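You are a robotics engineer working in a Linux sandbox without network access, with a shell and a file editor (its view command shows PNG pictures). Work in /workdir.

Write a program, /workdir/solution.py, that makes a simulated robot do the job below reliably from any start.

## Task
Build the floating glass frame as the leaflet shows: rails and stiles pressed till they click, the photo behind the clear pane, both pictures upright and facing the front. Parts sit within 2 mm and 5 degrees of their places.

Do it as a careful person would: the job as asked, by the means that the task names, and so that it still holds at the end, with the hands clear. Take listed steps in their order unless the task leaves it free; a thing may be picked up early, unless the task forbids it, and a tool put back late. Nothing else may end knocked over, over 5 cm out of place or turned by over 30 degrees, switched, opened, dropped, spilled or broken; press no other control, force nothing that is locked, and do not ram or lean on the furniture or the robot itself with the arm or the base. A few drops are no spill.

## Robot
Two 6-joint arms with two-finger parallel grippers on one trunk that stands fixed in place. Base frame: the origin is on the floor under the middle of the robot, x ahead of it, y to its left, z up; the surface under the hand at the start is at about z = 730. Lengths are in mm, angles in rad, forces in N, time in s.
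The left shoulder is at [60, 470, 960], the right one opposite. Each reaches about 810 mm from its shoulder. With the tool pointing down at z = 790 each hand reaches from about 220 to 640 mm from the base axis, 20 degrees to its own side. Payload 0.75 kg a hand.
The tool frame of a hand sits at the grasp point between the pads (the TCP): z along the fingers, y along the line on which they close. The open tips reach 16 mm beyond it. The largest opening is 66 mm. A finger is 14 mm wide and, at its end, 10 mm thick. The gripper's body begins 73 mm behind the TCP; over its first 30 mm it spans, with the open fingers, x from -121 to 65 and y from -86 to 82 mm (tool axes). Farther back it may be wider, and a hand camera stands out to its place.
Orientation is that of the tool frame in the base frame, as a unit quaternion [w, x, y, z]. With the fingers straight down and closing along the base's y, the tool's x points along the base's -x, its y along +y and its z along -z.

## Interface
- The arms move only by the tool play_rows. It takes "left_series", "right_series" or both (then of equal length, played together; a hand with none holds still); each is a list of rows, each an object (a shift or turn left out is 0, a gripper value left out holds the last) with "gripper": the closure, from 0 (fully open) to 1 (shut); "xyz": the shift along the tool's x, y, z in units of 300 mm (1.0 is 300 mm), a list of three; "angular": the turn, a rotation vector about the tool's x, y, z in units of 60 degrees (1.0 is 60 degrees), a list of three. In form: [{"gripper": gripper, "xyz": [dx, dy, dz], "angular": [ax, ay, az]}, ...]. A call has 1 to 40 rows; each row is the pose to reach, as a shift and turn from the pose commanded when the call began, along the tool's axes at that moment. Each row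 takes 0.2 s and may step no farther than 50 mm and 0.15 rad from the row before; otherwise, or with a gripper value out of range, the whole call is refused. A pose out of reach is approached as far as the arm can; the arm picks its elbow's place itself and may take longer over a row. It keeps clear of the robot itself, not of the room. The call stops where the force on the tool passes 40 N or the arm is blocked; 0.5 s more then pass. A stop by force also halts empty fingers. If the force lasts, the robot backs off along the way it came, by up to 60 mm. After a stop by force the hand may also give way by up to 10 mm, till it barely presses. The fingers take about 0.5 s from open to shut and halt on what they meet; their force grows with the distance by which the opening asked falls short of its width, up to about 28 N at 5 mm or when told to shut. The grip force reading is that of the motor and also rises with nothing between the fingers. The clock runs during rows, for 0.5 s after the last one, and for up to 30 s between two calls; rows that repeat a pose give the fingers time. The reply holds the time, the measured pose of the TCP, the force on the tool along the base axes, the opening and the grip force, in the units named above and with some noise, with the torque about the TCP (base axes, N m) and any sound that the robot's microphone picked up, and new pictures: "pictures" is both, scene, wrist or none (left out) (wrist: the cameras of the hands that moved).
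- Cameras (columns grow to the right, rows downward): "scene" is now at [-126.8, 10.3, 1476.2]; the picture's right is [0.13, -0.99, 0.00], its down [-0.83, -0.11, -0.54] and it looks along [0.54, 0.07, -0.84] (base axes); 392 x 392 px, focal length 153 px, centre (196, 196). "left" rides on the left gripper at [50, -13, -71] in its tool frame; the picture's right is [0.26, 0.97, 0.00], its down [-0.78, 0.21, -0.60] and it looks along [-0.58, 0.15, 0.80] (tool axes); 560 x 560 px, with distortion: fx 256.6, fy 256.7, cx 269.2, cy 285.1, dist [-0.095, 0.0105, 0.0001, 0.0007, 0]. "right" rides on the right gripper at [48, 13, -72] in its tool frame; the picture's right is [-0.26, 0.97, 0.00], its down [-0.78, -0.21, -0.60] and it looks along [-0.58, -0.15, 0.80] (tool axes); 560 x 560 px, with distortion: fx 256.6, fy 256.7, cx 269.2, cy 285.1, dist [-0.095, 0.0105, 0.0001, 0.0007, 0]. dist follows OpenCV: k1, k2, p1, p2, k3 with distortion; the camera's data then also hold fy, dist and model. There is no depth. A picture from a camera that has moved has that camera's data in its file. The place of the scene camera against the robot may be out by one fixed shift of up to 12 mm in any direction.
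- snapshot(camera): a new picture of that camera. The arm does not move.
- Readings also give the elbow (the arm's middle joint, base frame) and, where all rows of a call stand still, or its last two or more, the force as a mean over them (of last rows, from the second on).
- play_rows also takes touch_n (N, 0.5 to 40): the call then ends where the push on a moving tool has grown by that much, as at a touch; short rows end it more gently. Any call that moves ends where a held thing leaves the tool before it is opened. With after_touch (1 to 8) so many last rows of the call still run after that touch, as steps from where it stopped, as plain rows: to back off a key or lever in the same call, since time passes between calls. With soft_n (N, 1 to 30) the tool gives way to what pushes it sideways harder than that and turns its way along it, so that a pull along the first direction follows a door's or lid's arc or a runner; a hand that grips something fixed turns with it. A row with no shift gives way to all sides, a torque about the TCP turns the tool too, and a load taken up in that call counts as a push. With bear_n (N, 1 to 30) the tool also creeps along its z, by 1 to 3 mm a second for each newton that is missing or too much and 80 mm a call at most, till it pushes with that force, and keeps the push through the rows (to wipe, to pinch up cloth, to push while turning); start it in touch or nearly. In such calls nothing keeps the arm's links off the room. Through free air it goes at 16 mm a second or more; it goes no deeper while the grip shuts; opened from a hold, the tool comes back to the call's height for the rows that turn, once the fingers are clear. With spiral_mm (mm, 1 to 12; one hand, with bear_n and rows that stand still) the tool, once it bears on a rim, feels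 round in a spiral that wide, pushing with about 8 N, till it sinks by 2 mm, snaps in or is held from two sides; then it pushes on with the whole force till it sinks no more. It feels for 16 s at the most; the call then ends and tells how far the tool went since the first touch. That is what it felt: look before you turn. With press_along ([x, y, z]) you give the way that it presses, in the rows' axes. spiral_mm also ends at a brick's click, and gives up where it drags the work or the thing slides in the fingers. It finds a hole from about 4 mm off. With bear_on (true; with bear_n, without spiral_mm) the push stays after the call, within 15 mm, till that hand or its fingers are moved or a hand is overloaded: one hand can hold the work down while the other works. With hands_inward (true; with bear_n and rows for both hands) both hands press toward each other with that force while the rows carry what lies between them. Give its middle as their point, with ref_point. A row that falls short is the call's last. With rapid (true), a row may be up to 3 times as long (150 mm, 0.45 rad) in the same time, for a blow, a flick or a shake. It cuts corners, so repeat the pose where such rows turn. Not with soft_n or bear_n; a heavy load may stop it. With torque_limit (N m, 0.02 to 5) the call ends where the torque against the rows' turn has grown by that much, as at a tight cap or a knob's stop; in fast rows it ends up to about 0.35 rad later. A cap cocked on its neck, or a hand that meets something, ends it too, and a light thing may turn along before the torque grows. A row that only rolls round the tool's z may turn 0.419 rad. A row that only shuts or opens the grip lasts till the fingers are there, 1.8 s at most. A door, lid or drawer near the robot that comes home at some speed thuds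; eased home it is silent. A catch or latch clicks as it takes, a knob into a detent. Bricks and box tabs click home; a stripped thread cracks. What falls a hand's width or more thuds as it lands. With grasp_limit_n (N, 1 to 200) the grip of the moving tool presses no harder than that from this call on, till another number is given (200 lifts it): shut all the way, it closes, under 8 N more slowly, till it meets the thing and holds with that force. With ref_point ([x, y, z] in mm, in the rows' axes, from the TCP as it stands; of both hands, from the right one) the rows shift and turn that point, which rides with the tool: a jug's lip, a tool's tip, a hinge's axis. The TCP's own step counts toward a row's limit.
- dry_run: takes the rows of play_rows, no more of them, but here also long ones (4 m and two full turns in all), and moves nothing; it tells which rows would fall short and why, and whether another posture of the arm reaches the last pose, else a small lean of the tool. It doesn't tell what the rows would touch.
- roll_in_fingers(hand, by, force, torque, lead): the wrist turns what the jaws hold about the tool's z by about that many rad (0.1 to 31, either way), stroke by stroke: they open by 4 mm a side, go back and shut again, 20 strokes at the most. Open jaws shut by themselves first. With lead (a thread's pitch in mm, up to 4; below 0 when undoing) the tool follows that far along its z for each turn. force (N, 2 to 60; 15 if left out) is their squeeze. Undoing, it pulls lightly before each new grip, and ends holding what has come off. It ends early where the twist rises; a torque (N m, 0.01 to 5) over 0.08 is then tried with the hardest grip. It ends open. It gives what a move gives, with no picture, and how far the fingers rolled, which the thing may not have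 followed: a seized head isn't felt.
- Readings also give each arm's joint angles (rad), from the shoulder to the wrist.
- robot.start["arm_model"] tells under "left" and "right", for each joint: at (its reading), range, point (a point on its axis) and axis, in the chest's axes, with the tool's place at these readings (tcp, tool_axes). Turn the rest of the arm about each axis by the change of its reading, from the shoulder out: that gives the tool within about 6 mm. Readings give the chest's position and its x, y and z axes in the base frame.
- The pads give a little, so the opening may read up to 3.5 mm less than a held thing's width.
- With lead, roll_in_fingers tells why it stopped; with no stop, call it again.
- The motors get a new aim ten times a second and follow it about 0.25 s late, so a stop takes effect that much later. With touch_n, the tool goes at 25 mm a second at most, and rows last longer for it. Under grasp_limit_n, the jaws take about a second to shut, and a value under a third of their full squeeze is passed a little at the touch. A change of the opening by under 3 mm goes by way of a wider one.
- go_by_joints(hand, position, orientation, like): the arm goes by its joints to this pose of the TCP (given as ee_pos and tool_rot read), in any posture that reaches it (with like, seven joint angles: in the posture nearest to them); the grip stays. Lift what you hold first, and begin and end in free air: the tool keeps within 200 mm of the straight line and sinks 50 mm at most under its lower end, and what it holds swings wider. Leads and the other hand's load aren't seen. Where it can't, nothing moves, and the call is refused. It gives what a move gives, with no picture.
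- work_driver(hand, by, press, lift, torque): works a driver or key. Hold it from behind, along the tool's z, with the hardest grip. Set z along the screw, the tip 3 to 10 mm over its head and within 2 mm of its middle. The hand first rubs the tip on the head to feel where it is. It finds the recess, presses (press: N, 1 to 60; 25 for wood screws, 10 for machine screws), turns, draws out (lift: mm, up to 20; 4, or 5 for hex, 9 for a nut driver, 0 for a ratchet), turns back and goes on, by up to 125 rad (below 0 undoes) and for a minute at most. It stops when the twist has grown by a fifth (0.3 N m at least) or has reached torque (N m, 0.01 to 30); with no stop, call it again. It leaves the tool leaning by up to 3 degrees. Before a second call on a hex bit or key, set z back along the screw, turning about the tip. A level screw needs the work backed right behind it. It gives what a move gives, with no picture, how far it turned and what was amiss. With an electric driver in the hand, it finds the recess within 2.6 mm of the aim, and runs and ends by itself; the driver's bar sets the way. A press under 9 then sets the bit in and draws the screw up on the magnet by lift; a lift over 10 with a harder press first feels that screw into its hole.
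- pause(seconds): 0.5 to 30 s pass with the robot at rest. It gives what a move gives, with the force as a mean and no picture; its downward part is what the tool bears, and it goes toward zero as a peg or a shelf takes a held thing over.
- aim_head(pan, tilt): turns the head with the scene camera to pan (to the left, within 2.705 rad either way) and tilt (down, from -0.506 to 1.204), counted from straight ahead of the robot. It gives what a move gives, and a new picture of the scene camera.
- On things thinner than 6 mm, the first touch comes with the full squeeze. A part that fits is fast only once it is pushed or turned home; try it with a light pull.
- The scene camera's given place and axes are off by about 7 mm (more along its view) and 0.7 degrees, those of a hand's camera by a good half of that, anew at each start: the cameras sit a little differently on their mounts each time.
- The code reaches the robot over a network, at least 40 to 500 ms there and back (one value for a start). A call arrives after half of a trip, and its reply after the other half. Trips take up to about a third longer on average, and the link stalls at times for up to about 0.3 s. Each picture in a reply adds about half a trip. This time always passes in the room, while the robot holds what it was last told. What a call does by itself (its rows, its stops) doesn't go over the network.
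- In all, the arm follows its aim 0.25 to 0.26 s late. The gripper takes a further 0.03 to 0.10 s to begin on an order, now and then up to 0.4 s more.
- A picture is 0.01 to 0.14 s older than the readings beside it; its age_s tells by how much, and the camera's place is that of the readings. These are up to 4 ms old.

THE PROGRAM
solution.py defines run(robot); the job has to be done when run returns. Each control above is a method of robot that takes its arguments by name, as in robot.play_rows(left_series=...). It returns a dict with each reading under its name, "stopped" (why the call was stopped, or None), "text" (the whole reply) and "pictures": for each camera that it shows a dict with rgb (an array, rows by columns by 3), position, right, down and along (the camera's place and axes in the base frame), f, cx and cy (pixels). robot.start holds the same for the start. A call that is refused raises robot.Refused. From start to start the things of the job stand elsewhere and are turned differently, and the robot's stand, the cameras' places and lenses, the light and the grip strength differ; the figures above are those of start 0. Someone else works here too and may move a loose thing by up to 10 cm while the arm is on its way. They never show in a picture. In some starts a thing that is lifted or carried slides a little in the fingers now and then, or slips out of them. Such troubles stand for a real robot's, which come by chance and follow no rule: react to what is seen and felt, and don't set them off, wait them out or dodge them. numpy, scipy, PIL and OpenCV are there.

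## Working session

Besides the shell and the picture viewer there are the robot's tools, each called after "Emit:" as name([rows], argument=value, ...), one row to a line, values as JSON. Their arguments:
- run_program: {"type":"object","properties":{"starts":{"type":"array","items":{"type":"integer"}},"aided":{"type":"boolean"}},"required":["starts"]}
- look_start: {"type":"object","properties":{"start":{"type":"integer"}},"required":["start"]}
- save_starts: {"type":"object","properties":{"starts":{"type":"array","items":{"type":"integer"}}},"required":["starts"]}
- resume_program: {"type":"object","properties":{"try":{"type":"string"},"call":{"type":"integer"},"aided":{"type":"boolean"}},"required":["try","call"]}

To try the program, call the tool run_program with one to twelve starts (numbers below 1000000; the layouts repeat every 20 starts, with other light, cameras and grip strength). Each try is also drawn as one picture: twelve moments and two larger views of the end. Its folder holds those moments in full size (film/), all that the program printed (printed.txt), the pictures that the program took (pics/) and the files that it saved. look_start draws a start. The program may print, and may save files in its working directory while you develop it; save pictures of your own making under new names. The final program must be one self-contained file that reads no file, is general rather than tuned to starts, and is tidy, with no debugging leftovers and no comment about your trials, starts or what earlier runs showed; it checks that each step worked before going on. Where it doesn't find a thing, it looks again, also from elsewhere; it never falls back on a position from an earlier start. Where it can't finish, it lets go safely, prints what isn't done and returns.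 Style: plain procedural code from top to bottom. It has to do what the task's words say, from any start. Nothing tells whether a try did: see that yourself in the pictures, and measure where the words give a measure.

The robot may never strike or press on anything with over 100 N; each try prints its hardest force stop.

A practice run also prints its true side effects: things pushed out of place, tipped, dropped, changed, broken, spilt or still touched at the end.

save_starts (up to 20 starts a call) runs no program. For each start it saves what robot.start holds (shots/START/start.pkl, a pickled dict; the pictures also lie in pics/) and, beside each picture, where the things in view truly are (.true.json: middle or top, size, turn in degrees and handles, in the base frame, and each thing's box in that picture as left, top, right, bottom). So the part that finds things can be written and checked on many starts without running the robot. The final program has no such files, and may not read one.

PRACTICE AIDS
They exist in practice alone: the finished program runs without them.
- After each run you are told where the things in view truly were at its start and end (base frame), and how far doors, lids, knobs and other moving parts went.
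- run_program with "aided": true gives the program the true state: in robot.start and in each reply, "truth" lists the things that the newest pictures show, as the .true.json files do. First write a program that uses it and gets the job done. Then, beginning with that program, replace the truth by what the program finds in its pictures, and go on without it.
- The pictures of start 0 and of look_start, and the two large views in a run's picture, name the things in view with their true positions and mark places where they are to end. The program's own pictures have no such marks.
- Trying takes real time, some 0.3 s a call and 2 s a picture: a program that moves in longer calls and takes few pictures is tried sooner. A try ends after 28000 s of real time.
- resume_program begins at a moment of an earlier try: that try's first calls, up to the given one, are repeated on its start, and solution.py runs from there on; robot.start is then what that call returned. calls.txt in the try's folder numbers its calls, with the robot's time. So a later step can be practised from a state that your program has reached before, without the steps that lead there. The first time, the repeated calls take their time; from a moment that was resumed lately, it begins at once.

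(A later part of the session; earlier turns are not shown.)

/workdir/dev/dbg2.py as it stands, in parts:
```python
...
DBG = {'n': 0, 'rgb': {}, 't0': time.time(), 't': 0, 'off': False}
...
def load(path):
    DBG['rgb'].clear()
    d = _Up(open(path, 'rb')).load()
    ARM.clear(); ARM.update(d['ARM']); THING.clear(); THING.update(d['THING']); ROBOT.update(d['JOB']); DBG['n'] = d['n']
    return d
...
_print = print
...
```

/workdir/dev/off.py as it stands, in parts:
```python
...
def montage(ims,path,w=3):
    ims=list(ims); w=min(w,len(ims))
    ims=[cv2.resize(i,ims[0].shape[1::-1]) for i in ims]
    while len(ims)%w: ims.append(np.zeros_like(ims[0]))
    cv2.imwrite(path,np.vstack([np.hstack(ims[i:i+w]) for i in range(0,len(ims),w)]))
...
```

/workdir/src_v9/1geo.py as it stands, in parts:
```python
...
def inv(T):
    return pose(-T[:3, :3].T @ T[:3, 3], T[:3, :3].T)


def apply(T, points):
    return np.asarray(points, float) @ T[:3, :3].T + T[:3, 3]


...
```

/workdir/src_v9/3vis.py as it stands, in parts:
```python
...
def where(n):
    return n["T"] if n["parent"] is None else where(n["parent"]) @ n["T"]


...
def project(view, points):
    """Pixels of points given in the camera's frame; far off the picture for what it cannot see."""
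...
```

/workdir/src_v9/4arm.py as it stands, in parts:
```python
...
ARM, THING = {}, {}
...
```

Emit:
run_program(starts=[181,204,213,199,221,224,228,233,226,229,234,230])

```text
start 181: the program ran to its end; ended at 762 s after 355 calls; force stops 0; side effects: none; picture: runs/039_start181/film.png
truly, at the start (base frame, mm): sunset photo pane middle [493.0, 240.0, 816.0], turned -90.0 degrees; clear cover pane middle [568.0, 300.0, 816.0], turned -90.0 degrees; backdrop picture middle [588.0, -255.0, 850.0], turned -90.0 degrees; mortised bottom rail middle [434.0, 259.0, 751.0], turned 66.0 degrees; grooved stile middle [418.0, -182.0, 753.0], turned -88.0 degrees; grooved stile middle [410.0, -236.0, 753.0], turned -93.0 degrees; nailed top rail middle [415.0, -320.0, 747.0], turned -2.0 degrees; floating frame parts board middle [475.0, 0.0, 745.0], turned -90.0 degrees; weighted plinth middle [525.0, 0.0, 749.0], turned -90.0 degrees; round foot middle [570.0, -495.0, 739.0], turned -90.0 degrees
truly, at the end (base frame, mm): sunset photo pane middle [495.0, 1.0, 844.0], turned -89.0 degrees; clear cover pane middle [492.0, 1.0, 844.0], turned -89.0 degrees; backdrop picture middle [556.0, 2.0, 852.0], turned -89.0 degrees; mortised bottom rail middle [494.0, 1.0, 764.0], turned -89.0 degrees; grooved stile middle [494.0, -56.0, 844.0], turned 91.0 degrees; grooved stile middle [493.0, 58.0, 844.0], turned 90.0 degrees; nailed top rail middle [494.0, 1.0, 922.0], turned 91.0 degrees; round foot middle [570.0, -495.0, 739.0], turned -90.0 degrees
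the bottom rail is not where it was; trying again
The bottom rail is in its place.
The first stile is in its place.
The second stile is in its place.
The photo pane is in its place.
The clear pane is in its place.
the top rail is not where it was; trying again
The top rail is in its place.
The backdrop is in its place.

start 204: the program ran to its end; ended at 927 s after 424 calls; force stops 0; side effects: none; picture: runs/039_start204/film.png
truly, at the start (base frame, mm): sunset photo pane middle [543.0, 290.0, 816.0], turned -90.0 degrees; clear cover pane middle [618.0, 350.0, 816.0], turned -90.0 degrees; backdrop picture middle [638.0, -205.0, 850.0], turned -90.0 degrees; mortised bottom rail middle [478.0, 288.0, 751.0], turned 103.0 degrees; grooved stile middle [468.0, -132.0, 753.0], turned -88.0 degrees; grooved stile middle [460.0, -186.0, 753.0], turned -93.0 degrees; nailed top rail middle [465.0, -270.0, 747.0], turned -2.0 degrees; round foot middle [620.0, -445.0, 739.0], turned -90.0 degrees
truly, at the end (base frame, mm): sunset photo pane middle [548.0, 52.0, 844.0], turned -90.0 degrees; clear cover pane middle [545.0, 52.0, 844.0], turned -90.0 degrees; backdrop picture middle [608.0, 52.0, 852.0], turned -90.0 degrees; mortised bottom rail middle [546.0, 52.0, 764.0], turned 90.0 degrees; grooved stile middle [546.0, -5.0, 844.0], turned 91.0 degrees; grooved stile middle [546.0, 109.0, 844.0], turned 90.0 degrees; nailed top rail middle [546.0, 52.0, 922.0], turned 90.0 degrees
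The bottom rail is in its place.
The first stile is in its place.
The second stile is in its place.
The photo pane is in its place.
The clear pane is in its place.
The top rail is in its place.
The backdrop is in its place.

start 213: the program ran to its end; ended at 827 s after 416 calls; force stops 0; side effects: none; picture: runs/039_start213/film.png
truly, at the start (base frame, mm): sunset photo pane middle [543.0, 290.0, 816.0], turned -90.0 degrees; clear cover pane middle [618.0, 350.0, 816.0], turned -90.0 degrees; backdrop picture middle [638.0, -205.0, 850.0], turned -90.0 degrees; mortised bottom rail middle [435.0, 290.0, 751.0], turned -86.0 degrees; grooved stile middle [468.0, -132.0, 753.0], turned -88.0 degrees; grooved stile middle [460.0, -186.0, 753.0], turned -93.0 degrees; nailed top rail middle [465.0, -270.0, 747.0], turned -2.0 degrees; floating frame parts board middle [525.0, 50.0, 745.0], turned -90.0 degrees; weighted plinth middle [575.0, 50.0, 749.0], turned -90.0 degrees; round foot middle [620.0, -445.0, 739.0], turned -90.0 degrees
truly, at the end (base frame, mm): sunset photo pane middle [547.0, 50.0, 844.0], turned -92.0 degrees; clear cover pane middle [544.0, 50.0, 844.0], turned -92.0 degrees; backdrop picture middle [608.0, 48.0, 852.0], turned -92.0 degrees; mortised bottom rail middle [546.0, 50.0, 764.0], turned -91.0 degrees; grooved stile middle [547.0, 107.0, 844.0], turned 88.0 degrees; grooved stile middle [544.0, -7.0, 844.0], turned 89.0 degrees; nailed top rail middle [546.0, 50.0, 922.0], turned -92.0 degrees
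The bottom rail is in its place.
The first stile is in its place.
The second stile is in its place.
The photo pane is in its place.
The clear pane is in its place.
the top rail has slipped out of the fingers; trying again
the top rail is not where it was; trying again
The top rail is in its place.
The backdrop is in its place.

start 199: the program ran to its end; ended at 769 s after 373 calls; force stops 0; side effects: none; picture: runs/039_start199/film.png
truly, at the start (base frame, mm): sunset photo pane middle [443.0, 290.0, 816.0], turned -90.0 degrees; clear cover pane middle [518.0, 350.0, 816.0], turned -90.0 degrees; backdrop picture middle [538.0, -205.0, 850.0], turned -90.0 degrees; mortised bottom rail middle [335.0, 290.0, 751.0], turned -86.0 degrees; grooved stile middle [368.0, -132.0, 753.0], turned -88.0 degrees; grooved stile middle [360.0, -186.0, 753.0], turned -93.0 degrees; nailed top rail middle [365.0, -270.0, 747.0], turned -2.0 degrees; floating frame parts board middle [425.0, 50.0, 745.0], turned -90.0 degrees; weighted plinth middle [475.0, 50.0, 749.0], turned -90.0 degrees
truly, at the end (base frame, mm): sunset photo pane middle [446.0, 52.0, 844.0], turned -91.0 degrees; clear cover pane middle [443.0, 53.0, 844.0], turned 89.0 degrees; backdrop picture middle [506.0, 51.0, 852.0], turned -91.0 degrees; mortised bottom rail middle [444.0, 52.0, 764.0], turned -91.0 degrees; grooved stile middle [445.0, 109.0, 844.0], turned 88.0 degrees; grooved stile middle [443.0, -5.0, 844.0], turned 89.0 degrees; nailed top rail middle [444.0, 52.0, 922.0], turned 89.0 degrees; round foot middle [520.0, -445.0, 739.0], turned -90.0 degrees; finial collar middle [520.0, -525.0, 735.0], turned -90.0 degrees; ball bead middle [520.0,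 -615.0, 744.0], turned -90.0 degrees
The bottom rail is in its place.
The first stile is in its place.
The second stile is in its place.
The photo pane is in its place.
The clear pane is in its place.
the top rail has slipped out of the fingers; trying again
the top rail has slipped out of the fingers; trying again
The top rail is in its place.
The backdrop is in its place.

start 221: the program ran to its end; ended at 874 s after 404 calls; force stops 0; side effects: none; picture: runs/039_start221/film.png
truly, at the start (base frame, mm): sunset photo pane middle [493.0, 240.0, 816.0], turned -90.0 degrees; clear cover pane middle [568.0, 300.0, 816.0], turned -90.0 degrees; backdrop picture middle [588.0, -255.0, 850.0], turned -90.0 degrees; mortised bottom rail middle [434.0, 259.0, 751.0], turned 66.0 degrees; grooved stile middle [418.0, -182.0, 753.0], turned -88.0 degrees; grooved stile middle [410.0, -236.0, 753.0], turned -93.0 degrees; nailed top rail middle [415.0, -320.0, 747.0], turned -2.0 degrees; floating frame parts board middle [475.0, 0.0, 745.0], turned -90.0 degrees; weighted plinth middle [525.0, 0.0, 749.0], turned -90.0 degrees
truly, at the end (base frame, mm): sunset photo pane middle [497.0, 2.0, 844.0], turned -89.0 degrees; clear cover pane middle [494.0, 2.0, 844.0], turned -89.0 degrees; backdrop picture middle [557.0, 3.0, 852.0], turned -89.0 degrees; mortised bottom rail middle [495.0, 2.0, 764.0], turned -89.0 degrees; grooved stile middle [496.0, -55.0, 844.0], turned 91.0 degrees; grooved stile middle [495.0, 59.0, 844.0], turned 90.0 degrees; nailed top rail middle [495.0, 2.0, 922.0], turned 91.0 degrees; round foot middle [570.0, -495.0, 739.0], turned -90.0 degrees
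the bottom rail has slipped out of the fingers; trying again
the bottom rail has slipped out of the fingers; trying again
The bottom rail is in its place.
The first stile is in its place.
The second stile is in its place.
The photo pane is in its place.
The clear pane is in its place.
The top rail is in its place.
The backdrop is in its place.

start 224: the program ran to its end; ended at 899 s after 429 calls; force stops 0; side effects: none; picture: runs/039_start224/film.png
truly, at the start (base frame, mm): sunset photo pane middle [543.0, 290.0, 816.0], turned -90.0 degrees; clear cover pane middle [618.0, 350.0, 816.0], turned -90.0 degrees; backdrop picture middle [638.0, -205.0, 850.0], turned -90.0 degrees; mortised bottom rail middle [478.0, 288.0, 751.0], turned 103.0 degrees; grooved stile middle [468.0, -132.0, 753.0], turned -88.0 degrees; grooved stile middle [460.0, -186.0, 753.0], turned -93.0 degrees; nailed top rail middle [465.0, -270.0, 747.0], turned -2.0 degrees; floating frame parts board middle [525.0, 50.0, 745.0], turned -90.0 degrees; weighted plinth middle [575.0, 50.0, 749.0], turned -90.0 degrees
truly, at the end (base frame, mm): sunset photo pane middle [547.0, 49.0, 844.0], turned -90.0 degrees; clear cover pane middle [544.0, 49.0, 844.0], turned -90.0 degrees; backdrop picture middle [608.0, 49.0, 852.0], turned -89.0 degrees; mortised bottom rail middle [546.0, 49.0, 764.0], turned 90.0 degrees; grooved stile middle [545.0, 106.0, 844.0], turned 90.0 degrees; grooved stile middle [546.0, -8.0, 844.0], turned 92.0 degrees; nailed top rail middle [546.0, 49.0, 922.0], turned 91.0 degrees
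The bottom rail is in its place.
the first stile is not where it was; trying again
The first stile is in its place.
The second stile is in its place.
The photo pane is in its place.
The clear pane is in its place.
The top rail is in its place.
The backdrop is in its place.

start 228: the program ran to its end; ended at 788 s after 371 calls; force stops 0; side effects: none; picture: runs/039_start228/film.png
truly, at the start (base frame, mm): sunset photo pane middle [443.0, 390.0, 816.0], turned -90.0 degrees; clear cover pane middle [518.0, 450.0, 816.0], turned -90.0 degrees; backdrop picture middle [538.0, -105.0, 850.0], turned -90.0 degrees; mortised bottom rail middle [317.0, 408.0, 751.0], turned 146.0 degrees; grooved stile middle [368.0, -32.0, 753.0], turned -88.0 degrees; grooved stile middle [360.0, -86.0, 753.0], turned -93.0 degrees; nailed top rail middle [365.0, -170.0, 747.0], turned -2.0 degrees; floating frame parts board middle [425.0, 150.0, 745.0], turned -90.0 degrees; weighted plinth middle [475.0, 150.0, 749.0], turned -90.0 degrees
truly, at the end (base frame, mm): sunset photo pane middle [444.0, 154.0, 844.0], turned -92.0 degrees; clear cover pane middle [441.0, 154.0, 844.0], turned -92.0 degrees; backdrop picture middle [504.0, 152.0, 852.0], turned -91.0 degrees; mortised bottom rail middle [442.0, 153.0, 764.0], turned 88.0 degrees; grooved stile middle [444.0, 210.0, 844.0], turned 89.0 degrees; grooved stile middle [441.0, 96.0, 844.0], turned 88.0 degrees; nailed top rail middle [442.0, 153.0, 922.0], turned 88.0 degrees; finial collar middle [520.0, -425.0, 735.0], turned -90.0 degrees; ball bead middle [520.0, -515.0, 744.0], turned -90.0 degrees; round foot middle [520.0, -345.0, 739.0], turned -90.0 degrees; spacer ring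 middle [520.0, -595.0, 734.0], turned -90.0 degrees; candle cup middle [610.0, -425.0, 747.0], turned -90.0 degrees
The bottom rail is in its place.
The first stile is in its place.
The second stile is in its place.
The photo pane is in its place.
the clear pane has slipped out of the fingers; trying again
The clear pane is in its place.
The top rail is in its place.
The backdrop is in its place.

start 233: the program ran to its end; ended at 879 s after 427 calls; force stops 0; side effects: none; picture: runs/039_start233/film.png
truly, at the start (base frame, mm): sunset photo pane middle [543.0, 290.0, 816.0], turned -90.0 degrees; clear cover pane middle [618.0, 350.0, 816.0], turned -90.0 degrees; backdrop picture middle [638.0, -205.0, 850.0], turned -90.0 degrees; mortised bottom rail middle [435.0, 290.0, 751.0], turned -86.0 degrees; grooved stile middle [468.0, -132.0, 753.0], turned -88.0 degrees; grooved stile middle [460.0, -186.0, 753.0], turned -93.0 degrees; nailed top rail middle [465.0, -270.0, 747.0], turned -2.0 degrees
truly, at the end (base frame, mm): sunset photo pane middle [545.0, 51.0, 844.0], turned -89.0 degrees; clear cover pane middle [542.0, 52.0, 844.0], turned -89.0 degrees; backdrop picture middle [606.0, 53.0, 852.0], turned -89.0 degrees; mortised bottom rail middle [544.0, 52.0, 764.0], turned -89.0 degrees; grooved stile middle [544.0, -5.0, 844.0], turned 92.0 degrees; grooved stile middle [543.0, 109.0, 844.0], turned 90.0 degrees; nailed top rail middle [544.0, 52.0, 922.0], turned -90.0 degrees
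The bottom rail is in its place.
the first stile has slipped out of the fingers; trying again
The first stile is in its place.
The second stile is in its place.
The photo pane is in its place.
The clear pane is in its place.
The top rail is in its place.
The backdrop is in its place.

start 226: the program ran to its end; ended at 924 s after 367 calls; force stops 0; side effects: none; picture: runs/039_start226/film.png
truly, at the start (base frame, mm): sunset photo pane middle [493.0, 340.0, 816.0], turned -90.0 degrees; clear cover pane middle [568.0, 400.0, 816.0], turned -90.0 degrees; backdrop picture middle [588.0, -155.0, 850.0], turned -90.0 degrees; mortised bottom rail middle [407.0, 342.0, 751.0], turned 154.0 degrees; grooved stile middle [418.0, -82.0, 753.0], turned -88.0 degrees; grooved stile middle [410.0, -136.0, 753.0], turned -93.0 degrees; nailed top rail middle [415.0, -220.0, 747.0], turned -2.0 degrees; floating frame parts board middle [475.0, 100.0, 745.0], turned -90.0 degrees; weighted plinth middle [525.0, 100.0, 749.0], turned -90.0 degrees
truly, at the end (base frame, mm): sunset photo pane middle [494.0, 101.0, 844.0], turned -90.0 degrees; clear cover pane middle [491.0, 102.0, 844.0], turned -90.0 degrees; backdrop picture middle [554.0, 101.0, 852.0], turned -90.0 degrees; mortised bottom rail middle [492.0, 101.0, 764.0], turned 90.0 degrees; grooved stile middle [492.0, 44.0, 844.0], turned 91.0 degrees; grooved stile middle [492.0, 158.0, 844.0], turned 87.0 degrees; nailed top rail middle [492.0, 101.0, 922.0], turned 90.0 degrees; round foot middle [570.0, -395.0, 739.0], turned -90.0 degrees; finial collar middle [570.0, -475.0, 735.0], turned -90.0 degrees
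the bottom rail is not where it was; trying again
The bottom rail is in its place.
The first stile is in its place.
The second stile is in its place.
The photo pane is in its place.
The clear pane is in its place.
The top rail is in its place.
The backdrop is in its place.

start 229: the program ran to its end; ended at 883 s after 401 calls; force stops 0; side effects: none; picture: runs/039_start229/film.png
truly, at the start (base frame, mm): sunset photo pane middle [493.0, 340.0, 816.0], turned -90.0 degrees; clear cover pane middle [568.0, 400.0, 816.0], turned -90.0 degrees; backdrop picture middle [588.0, -155.0, 850.0], turned -90.0 degrees; mortised bottom rail middle [368.0, 353.0, 751.0], turned 150.0 degrees; grooved stile middle [418.0, -82.0, 753.0], turned -88.0 degrees; grooved stile middle [410.0, -136.0, 753.0], turned -93.0 degrees; nailed top rail middle [415.0, -220.0, 747.0], turned -2.0 degrees; floating frame parts board middle [475.0, 100.0, 745.0], turned -90.0 degrees; weighted plinth middle [525.0, 100.0, 749.0], turned -90.0 degrees; round foot middle [570.0, -395.0, 739.0], turned -90.0 degrees
truly, at the end (base frame, mm): sunset photo pane middle [495.0, 100.0, 844.0], turned -91.0 degrees; clear cover pane middle [492.0, 100.0, 844.0], turned 89.0 degrees; backdrop picture middle [555.0, 99.0, 852.0], turned -91.0 degrees; mortised bottom rail middle [493.0, 100.0, 764.0], turned 89.0 degrees; grooved stile middle [494.0, 157.0, 844.0], turned 88.0 degrees; grooved stile middle [492.0, 43.0, 844.0], turned 91.0 degrees; nailed top rail middle [493.0, 100.0, 922.0], turned -91.0 degrees; round foot middle [570.0, -395.0, 739.0], turned -90.0 degrees; finial collar middle [570.0, -475.0, 735.0], turned -90.0 degrees
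The bottom rail is in its place.
The first stile is in its place.
The second stile is in its place.
The photo pane is in its place.
The clear pane is in its place.
The top rail is in its place.
The backdrop is in its place.

start 234: the program ran to its end; ended at 988 s after 182 calls; force stops 0; side effects: none; picture: runs/039_start234/film.png
truly, at the start (base frame, mm): sunset photo pane middle [443.0, 190.0, 816.0], turned -90.0 degrees; clear cover pane middle [518.0, 250.0, 816.0], turned -90.0 degrees; backdrop picture middle [538.0, -305.0, 850.0], turned -90.0 degrees; mortised bottom rail middle [375.0, 187.0, 751.0], turned -107.0 degrees; grooved stile middle [368.0, -232.0, 753.0], turned -88.0 degrees; grooved stile middle [360.0, -286.0, 753.0], turned -93.0 degrees; nailed top rail middle [423.0, -371.0, 747.0], turned -157.0 degrees; floating frame parts board middle [425.0, -50.0, 745.0], turned -90.0 degrees; weighted plinth middle [475.0, -50.0, 749.0], turned -90.0 degrees; round foot middle [520.0, -545.0, 739.0], turned -90.0 degrees; finial collar middle [520.0, -625.0, 735.0], turned -90.0 degrees; tapered stem middle [610.0, -545.0, 741.0], turned -90.0 degrees; floating glass frame leaflet middle [767.0, -73.0, 863.0], turned -91.0 degrees
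truly, at the end (base frame, mm): sunset photo pane middle [443.0, 190.0, 816.0], turned -90.0 degrees; clear cover pane middle [518.0, 250.0, 816.0], turned -90.0 degrees; backdrop picture middle [538.0, -305.0, 850.0], turned -90.0 degrees; mortised bottom rail middle [384.0, -75.0, 753.0], turned 85.0 degrees; grooved stile middle [368.0, -232.0, 753.0], turned -88.0 degrees; grooved stile middle [360.0, -286.0, 753.0], turned -93.0 degrees; nailed top rail middle [423.0, -371.0, 747.0], turned -157.0 degrees; weighted plinth middle [475.0, -50.0, 749.0], turned -90.0 degrees; floating frame parts board middle [425.0, -50.0, 745.0], turned -90.0 degrees; floating glass frame leaflet middle [767.0, -73.0, 863.0], turned -91.0 degrees
the bottom rail has slipped out of the fingers; trying again
not all rails and stiles are to be found; trying again
not all rails and stiles are to be found; trying again
ke_view(call("snapshot", camera=hand)["pictures"][hand], ARM[hand]["camera"])
                                  ~~~~^^^^^^^^^^^^^^^^^^^^^^^^^
  File "solution.py", line 1971, in call
    if DBG['t'] > DBG.get('cap', 1e9): raise Cap()
                                       ^^^^^^^^^^^
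<run_path>.Cap

start 230: the program ran to its end; ended at 1161 s after 552 calls; force stops 0; side effects: none; picture: runs/039_start230/film.png
truly, at the start (base frame, mm): sunset photo pane middle [443.0, 240.0, 816.0], turned -90.0 degrees; clear cover pane middle [518.0, 300.0, 816.0], turned -90.0 degrees; backdrop picture middle [538.0, -255.0, 850.0], turned -90.0 degrees; mortised bottom rail middle [346.0, 254.0, 751.0], turned -5.0 degrees; grooved stile middle [368.0, -182.0, 753.0], turned -88.0 degrees; grooved stile middle [360.0, -236.0, 753.0], turned -93.0 degrees; nailed top rail middle [365.0, -320.0, 747.0], turned -2.0 degrees; floating frame parts board middle [425.0, 0.0, 745.0], turned -90.0 degrees; weighted plinth middle [475.0, 0.0, 749.0], turned -90.0 degrees; round foot middle [520.0, -495.0, 739.0], turned -90.0 degrees; tapered stem middle [610.0, -495.0, 741.0], turned -90.0 degrees; floating glass frame leaflet middle [748.0, -29.0, 863.0], turned -100.0 degrees; candle cup middle [610.0, -575.0, 747.0], turned -90.0 degrees
truly, at the end (base frame, mm): sunset photo pane middle [447.0, 19.0, 844.0], turned -91.0 degrees; clear cover pane middle [444.0, 19.0, 844.0], turned 89.0 degrees; backdrop picture middle [508.0, 16.0, 852.0], turned -91.0 degrees; mortised bottom rail middle [446.0, 18.0, 764.0], turned -91.0 degrees; grooved stile middle [444.0, -39.0, 844.0], turned -90.0 degrees; grooved stile middle [447.0, 75.0, 844.0], turned 88.0 degrees; nailed top rail middle [446.0, 18.0, 922.0], turned 89.0 degrees; round foot middle [520.0, -495.0, 739.0], turned -90.0 degrees; finial collar middle [520.0, -575.0, 735.0], turned -90.0 degrees
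The bottom rail is in its place.
The first stile is in its place.
the second stile does not show in the fingers; trying again
the second stile has slipped out of the fingers; trying again
The second stile is in its place.
The photo pane is in its place.
The clear pane is in its place.
The top rail is in its place.
The backdrop is in its place.
```

```bash
cd /workdir && ./lg 039_start234 0 45 'innov|miss \[' | cut -c1-200 | tail -48
```

```text
[12 85s] r 16 at [396.63 -287.36 991.77] F [-4.5, -2.3, -2.2] op 66.1 
[13 85s] LOOK ['right'] () 0.4s plinth 304/304 board 48/48 photo 104/104 clear 58/74 backdr 249/249 bottom 201/201 first 53/53 second 105/105
[13 85s] second stile moved [-0. 1. 0.12 0.6 0. -0.] at [-40.23 -179.68 -6. 1.77 -89.99 1.77] sd [0.01 0.29 0.31 0.24 0. 0.]
[13 85s] PLAN bottom rail left cost 3.1 pad [0. -25. 17.] dir [0. 0.64 -0.77] camx [-0. -0.77 -0.64] stop [-144.44 -58.33 -20. 0. -0. 171.21] 7.6s
[14 95s] l 1 at [401.9 175.66 995.82] F [4.3, -3.8, 2.0] op 45.9 
[15 102s] l 30 at [338.95 144.95 791.89] F [-1.9, 2.8, 1.1] op 45.9 
[16 102s] LOOK ['left'] ['bottom rail'] 0.9s board 8/15 photo 76/77 clear 16/22 bottom 210/210(44/44)
[16 102s] bottom rail moved [-0.15 0.24 -0. 0. -0. -0.2] at [-100.58 237.75 -20. 0. -0. -17.14] sd [0.86 0.85 0.02 0. 0. 0.3]
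[17 105s] l 3 at [338.07 150.79 784.61] F [2.7, -4.9, -1.3] op 45.9 
[18 107s] l 6 at [343.01 167.37 767.81] F [-0.9, 1.5, 1.3] op 45.9 
[19 107s] LOOK ['left'] ['bottom rail'] 0.4s board 3/8 photo 79/79 clear 8/8 bottom 177/177(46/46)
[19 107s] bottom rail moved [-0.14 -0.02 0. 0. -0. -0.04] at [-100.73 237.78 -20. 0. -0. -17.18] sd [0.57 0.56 0.02 0. 0. 0.21]
[20 108s] l 1 at [343.27 167.64 767.48] F [-0.5, 1.3, -0.1] op 26.9 
[21 111s] l 8 at [342.35 168.72 796.97] F [3.8, -5.6, -2.0] op 26.9 
[22 111s] LOOK ['left'] ['bottom rail'] 0.7s board 2/2 photo 180/180 clear 61/70 bottom 146/146(46/46)
[22 111s] bottom rail moved [-0.02 0.02 0.04 -0.11 -0.01 -0.07] at [-101.86 238.94 9.83 0.22 0.36 -17.2] sd [0.11 0.08 0.07 0.05 0.18 0.08]
[23 121s] l 40 at [327.82 -12.45 881.1] F [-4.3, 5.2, -0.2] op 26.9 
[24 124s] l 14 at [313.59 -76.29 808.16] F [-1.2, 1.2, 0.1] op 26.9 
[25 124s] LOOK ['left'] ['bottom rail'] 0.7s plinth 86/103 board 3/4 backdr 29/29 bottom 133/135(44/45) second 19/19 top ra 16/16
[25 124s] bottom rail moved [0.17 -0.12 -0.14 -0.16 0.42 -0.16] at [-145.68 -59.84 21.07 -0.66 0.24 171.23] sd [0.1 0.08 0.07 0.05 0.17 0.07]
[26 127s] l 7 at [312.07 -72.37 773.69] F [-0.8, 1.8, 0.6] op 26.9 
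[27 129s] l 3 at [310.73 -76.01 770.28] F [-1.9, 2.7, 0.5] op 26.9 
[28 130s] l 5 at [313.25 -77.71 767.83] F [-1.1, 0.9, -0.3] op 26.9 
[29 132s] l 1 at [313.74 -77.3 767.51] F [1.7, -1.6, -0.1] op 44.9 
[30 134s] l 7 at [318.78 -56.12 797.02] F [2.0, -4.3, -1.3] op 44.9 
[31 134s] LOOK ['left'] ['bottom rail'] 0.9s plinth 110/127 board 5/7 bottom 169/190(39/39) first 8/29 second 78/81 top ra 32/32
[31 134s] bottom rail moved [-1.69 2.49 0. -0. 0. 0.] at [-143.15 -61.07 -19.99 0. 0. 171.22] sd [0.18 0.33 0.01 0. 0. 0.1]
[31 134s] PLAN bottom rail right cost 0.0 pad [0. 0. 17.] dir [0. 0. -1.] camx [-0. -1. -0.] stop None 4.0s
[32 140s] r 1 at [398.38 -286.9 992.92] F [0.1, -0.1, 0.5] op 46.0 
[33 146s] l 24 at [298.41 439.02 1095.01] F [3.5, -0.6, 1.7] op 44.9 
[34 154s] r 38 at [312.14 -109.72 804.96] F [1.6, 1.9, 0.8] op 46.0 
[35 154s] LOOK ['right'] ['bottom rail'] 0.8s plinth 70/70 board 0/8 bottom 159/159(32/32) first 58/65 second 64/64
[35 154s] bottom rail moved [-0.67 -1.03 0. 0. 0. -0.17] at [-142.33 -60.15 -19.99 0. 0. 171.05] sd [0.18 0.2 0.02 0. 0. 0.11]
[36 157s] r 4 at [309.98 -109.22 788.98] F [-2.0, -1.6, 1.0] op 46.0 
[37 159s] r 6 at [309.29 -109.28 764.47] F [1.0, 0.6, 0.4] op 46.0 
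[38 159s] LOOK ['right'] ['bottom rail'] 0.4s plinth 14/14 board 0/8 bottom 145/155(20/30) first 29/47 second 72/76
[38 159s] bottom rail moved [0.06 0.23 0.01 0. -0. 0.07] at [-142.42 -60.37 -19.98 0. 0. 171.11] sd [0.16 0.26 0.02 0. 0. 0.09]
[39 161s] r 3 at [308.85 -108.66 764.67] F [0.2, 0.4, -2.1] op 46.0 
[40 162s] r 1 at [309.14 -108.45 765.38] F [1.1, 1.6, 0.2] op 26.9 
[41 165s] r 8 at [309.55 -109.07 800.04] F [0.0, -0.8, -1.8] op 26.9 
[42 165s] LOOK ['right'] ['bottom rail'] 0.9s plinth 66/68 board 0/4 bottom 151/151(26/26) first 35/45 second 7/7
[42 165s] bottom rail moved [0.77 -0.22 0.31 0.64 -0.52 0.12] at [-142.25 -60.68 15.51 0.54 0.94 171.3] sd [0.07 0.03 0.1 0.13 0.2 0.05]
[42 165s] CHECKPOINT held bottom rail
[42 165s] BEGIN carry_over bottom rail
[43 169s] r 11 at [424.77 -52.84 813.54] F [6.2, 7.1, -3.1] op 0.0 stopped in row 10 (right hand): the held thing left the tool; the commanded pose is now the measured one ['stopped in row 10 (right h
[44 170s] r 1 at [423.87 -53.96 814.32] F [6.7, 7.3, -1.5] op 31.0 
[44 170s] PRINT the bottom rail has slipped out of the fingers; trying again
[45 171s] l 3 at [297.01 439.79 1094.34] F [0.6, -0.9, 0.9] op 44.9 
```

View /workdir/runs/039_start234/film.png

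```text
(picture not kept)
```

```bash
cd /workdir && ls runs/039_start234 | grep -v pkl | head; for r in 026 027 028 029 032 033 034 035 036 037 038 039; do for d in runs/${r}_*; do [ -f $d/printed.txt ] || continue; s=$(grep -o "the [a-z ]* has slipped" $d/printed.txt | sed 's/the //; s/ has slipped//' | tr '\n' ','); n=$(grep -c "is in its place" $d/printed.txt); g=$(grep -E "Giving up|Cap" $d/printed.txt | tail -1| cut -c1-70); [ -n "$s$g" ] && echo "${d#runs/} n=$n [$s] $g"; done; done; ls -d runs/0{26,27,28,29,32,33,34,35,36,37,38,39}_* | wc -l
```

```text
calls.txt
film
film.png
log.txt
pics
printed.txt
solution.py
states.txt
026_start70 n=7 [top rail,] 
026_start95 n=7 [photo pane,] 
027_start100 n=7 [top rail,] 
027_start102 n=7 [first stile,] 
027_start106 n=7 [bottom rail,] 
027_start108 n=1 [first stile,first stile,] Giving up: the first stile could not be fitted. Not fitted: first stil
027_start113 n=6 [] Giving up: the backdrop could not be fitted. Not fitted: backdrop.
027_start116 n=7 [top rail,top rail,] 
029_start116 n=0 [] <run_path>.Cap
033_start120 n=7 [bottom rail,first stile,] 
033_start125 n=5 [] Giving up: the top rail could not be fitted. Not fitted: top rail, bac
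033_start126 n=5 [top rail,] Giving up: the top rail could not be fitted. Not fitted: top rail, bac
034_start134 n=3 [photo pane,] Giving up: the photo pane could not be fitted. Not fitted: photo pane,
035_start136 n=1 [] <run_path>.Cap
035_start148 n=7 [bottom rail,second stile,] 
035_start154 n=4 [] Giving up: the clear pane could not be fitted. Not fitted: clear pane,
036_start136 n=7 [first stile,] 
036_start148 n=7 [bottom rail,] 
036_start175 n=7 [top rail,] 
037_start184 n=7 [first stile,] 
037_start186 n=7 [top rail,] 
038_start181 n=5 [] Giving up: the top rail could not be fitted. Not fitted: top rail, bac
038_start195 n=7 [second stile,] 
038_start198 n=7 [clear pane,] 
038_start213 n=7 [backdrop,] 
039_start199 n=7 [top rail,top rail,] 
039_start213 n=7 [top rail,] 
039_start221 n=7 [bottom rail,bottom rail,] 
039_start228 n=7 [clear pane,] 
039_start230 n=7 [second stile,] 
039_start233 n=7 [first stile,] 
039_start234 n=0 [bottom rail,] <run_path>.Cap
120
```

```bash
cd /workdir && cat dev/show.py; ./lg 039_start234 44 75 'innov|miss \[' | cut -c1-200 | head -40; cat resume.txt; ls dev
```

```text
# show.py RUN n n n : overlays of the fitted state after the looks at these calls
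exec(open('dev/off.py').read()); exec(open('dev/dbg2.py').read()); DBG['off']=True
import glob
run='runs/'+sys.argv[1]; ims=[]
ns=[a for a in sys.argv[2:] if a[0]!='-']
for f in ([f'{run}/seen_{int(a):03d}.pkl' for a in ns] or sorted(glob.glob(run+'/seen_*.pkl'))):
    d=load(f)
    for h in d['hands']: ims.append(overlay(ARM[h]['view'],list(THING.values())+robot_nodes(),1.5 if '-b' in sys.argv else 1,text='%d %s'%(d['n'],h)))
montage(ims,'pics/a.png',2 if '-b' in sys.argv else 3 if len(ims)<10 else 4)
[44 170s] r 1 at [423.87 -53.96 814.32] F [6.7, 7.3, -1.5] op 31.0 
[44 170s] PRINT the bottom rail has slipped out of the fingers; trying again
[45 171s] l 3 at [297.01 439.79 1094.34] F [0.6, -0.9, 0.9] op 44.9 
[46 172s] r 3 at [422.6 -55.55 812.] F [5.6, 5.7, -2.2] op 31.0 
[48 174s] r 1 at [422.6 -55.66 812.4] F [4.8, 5.2, -0.3] op 66.0 
[49 179s] r 9 at [422.54 -78.97 1017.85] F [0.5, 0.3, -1.1] op 66.0 
[50 179s] LOOK ['right'] () 0.4s plinth 267/338 board 35/35 backdr 345/346 first 69/69 second 100/100 top ra 77/77
[51 187s] r 6 at [371.16 -58.37 1011.62] F [-4.1, -5.7, -2.9] op 66.0 
[52 187s] LOOK ['right'] () 0.2s plinth 256/305 board 31/32 photo 65/67 clear 46/48 backdr 346/347 first 109/109 second 143/147 top ra 75/75
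[53 195s] r 6 at [354.9 -33.71 1008.17] F [-5.7, -8.3, -4.4] op 66.0 
[54 195s] LOOK ['right'] () 0.2s plinth 265/304 board 37/38 backdr 340/340 first 160/160 second 144/168 top ra 94/94
[55 206s] r 18 at [391.74 -65.19 1009.27] F [-3.4, -4.2, -1.6] op 66.0 
[56 206s] LOOK ['right'] () 0.6s plinth 311/330 board 22/22 backdr 141/141 first 200/200 second 199/199 top ra 69/69
[57 218s] r 9 at [371.78 -69.29 1001.69] F [5.1, 8.1, 3.4] op 66.0 
[58 218s] LOOK ['right'] () 0.6s plinth 340/350 board 34/34 photo 236/272 clear 413/435 backdr 101/101 first 101/101 second 156/156 top ra 50/50
[59 228s] r 6 at [380.49 -57.4 964.73] F [-5.2, -6.3, -1.7] op 66.0 
[60 228s] LOOK ['right'] () 0.3s plinth 332/347 board 41/41 photo 400/431 clear 371/392 backdr 38/38 second 87/87
[61 238s] r 6 at [372.77 -71.86 1007.15] F [-1.0, -0.3, -2.7] op 66.0 
[62 238s] LOOK ['right'] () 0.3s plinth 345/350 board 33/33 photo 110/114 clear 412/434 backdr 104/104 first 103/103 second 149/152 top ra 40/40
[63 248s] r 5 at [352.38 -64.24 995.66] F [1.6, 2.5, -0.7] op 66.0 
[64 248s] LOOK ['right'] () 0.3s plinth 338/350 board 33/33 photo 330/405 clear 366/376 backdr 104/104 first 96/96 second 148/149 top ra 50/50
[65 281s] r 12 at [430.66 -323.26 979.52] F [3.3, 0.5, 0.8] op 66.0 
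[66 281s] LOOK ['right'] () 0.4s plinth 322/350 board 65/67 photo 168/170 clear 138/172 backdr 201/201
[67 295s] r 6 at [445.73 -321.19 1010.93] F [4.3, 2.4, 1.4] op 66.0 
[68 295s] LOOK ['right'] () 0.5s plinth 324/350 board 64/67 photo 246/256 clear 155/200 backdr 345/346
[69 313s] r 7 at [380.57 -237.3 982.29] F [3.2, 2.3, -0.6] op 66.0 
[70 313s] LOOK ['right'] () 0.5s plinth 291/304 board 45/45 photo 246/248 clear 226/242 backdr 222/224 first 87/101
[71 331s] r 6 at [392.11 -317.61 995.65] F [2.8, 1.2, 0.1] op 66.0 
[72 331s] LOOK ['right'] () 0.2s plinth 302/306 board 73/73 photo 190/195 clear 206/212 backdr 304/304 first 97/97 second 81/81 top ra 54/63
[73 342s] r 5 at [396.25 -319.71 975.24] F [0.6, 0.3, 1.4] op 66.0 
[74 342s] LOOK ['right'] () 0.3s plinth 302/304 board 69/72 photo 206/210 clear 166/176 backdr 205/205 first 84/84 second 108/108 top ra 57/97
[75 352s] r 5 at [391.62 -351.37 951.23] F [3.8, 1.4, -0.6] op 66.0 
a1.py
a2.py
a3.py
a4.py
a5.py
a6.py
a7.py
alarms.py
b1.py
b2.py
b3.py
c1.py
c10.py
c11.py
c12.py
c2.py
c3.py
c4.py
c5.py
c6.py
c7.py
c7b.py
c8.py
c9.py
cases.json
d1.py
d2.py
d3.py
dbg.py
dbg2.py
dims.py
e1.py
e2.py
e3.py
e4.py
e5.py
e6.py
e7.py
e8.py
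ed.py
fake.py
fing.py
g1.py
g2.py
g3.py
g4.py
g5.py
g6.py
g7.py
g8.py
g9.py
geo.py
h1.py
hov.py
hov2.py
kin.py
lib0.py
models.py
mont.py
mounts.pkl
off.py
plot.py
r1.py
r10.py
r2.py
r3.py
r4.py
r5.py
r6.py
r7.py
r8.py
r9.py
s1.py
s2.py
s3.py
s4.py
s5.py
shapes.py
sheet.py
show.py
st1.py
st2.py
st3.py
st4.py
st5.py
st6.py
t1.py
t10.py
t11.py
t12.py
t13.py
t14.py
t15.py
t16.py
t17.py
t18.py
t19.py
t2.py
t3.py
t4.py
t5.py
t6.py
t7.py
t8.py
t9.py
vis.py
zoom.py
```

```bash
cd /workdir && cat > dev/k1.py <<'EOF'
exec(open('dev/off.py').read()); exec(open('dev/dbg2.py').read()); DBG['off']=True
import glob
ims=[]
for f in sorted(glob.glob('runs/039_start234/seen_*.pkl')):
    n=int(f[-7:-4])
    if n<50: continue
    d=load(f); h=d['hands'][0]; v=ARM[h]['view']; C=where(v['node'])
    spot=apply(where(THING['plinth']),[-91,-25,-6]); px=project(v,apply(inv(C),[spot]))[0]
    if not (40<px).all() or not (px<520).all(): continue
    rel_=C[:3,3]-spot; dist=np.linalg.norm(rel_)
    if dist>380: continue
    r=int(90*257/dist); im=np.clip(v['image']-12,0,255)[...,::-1]; im=(255*(im/255)**.55).astype(np.uint8)
    im=cv2.copyMakeBorder(im,200,200,200,200,cv2.BORDER_CONSTANT); x,y=(px+200).astype(int)
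    c=cv2.resize(im[y-r:y+r,x-r:x+r],(300,300),interpolation=cv2.INTER_CUBIC)
    cv2.putText(c,'%d %s'%(n,rel_.round().astype(int)),(3,14),0,.45,(0,255,255),1); ims.append(c)
_print(len(ims)); montage(ims[:20],'pics/a.png',5)
EOF
python dev/k1.py
```

```text
31
```

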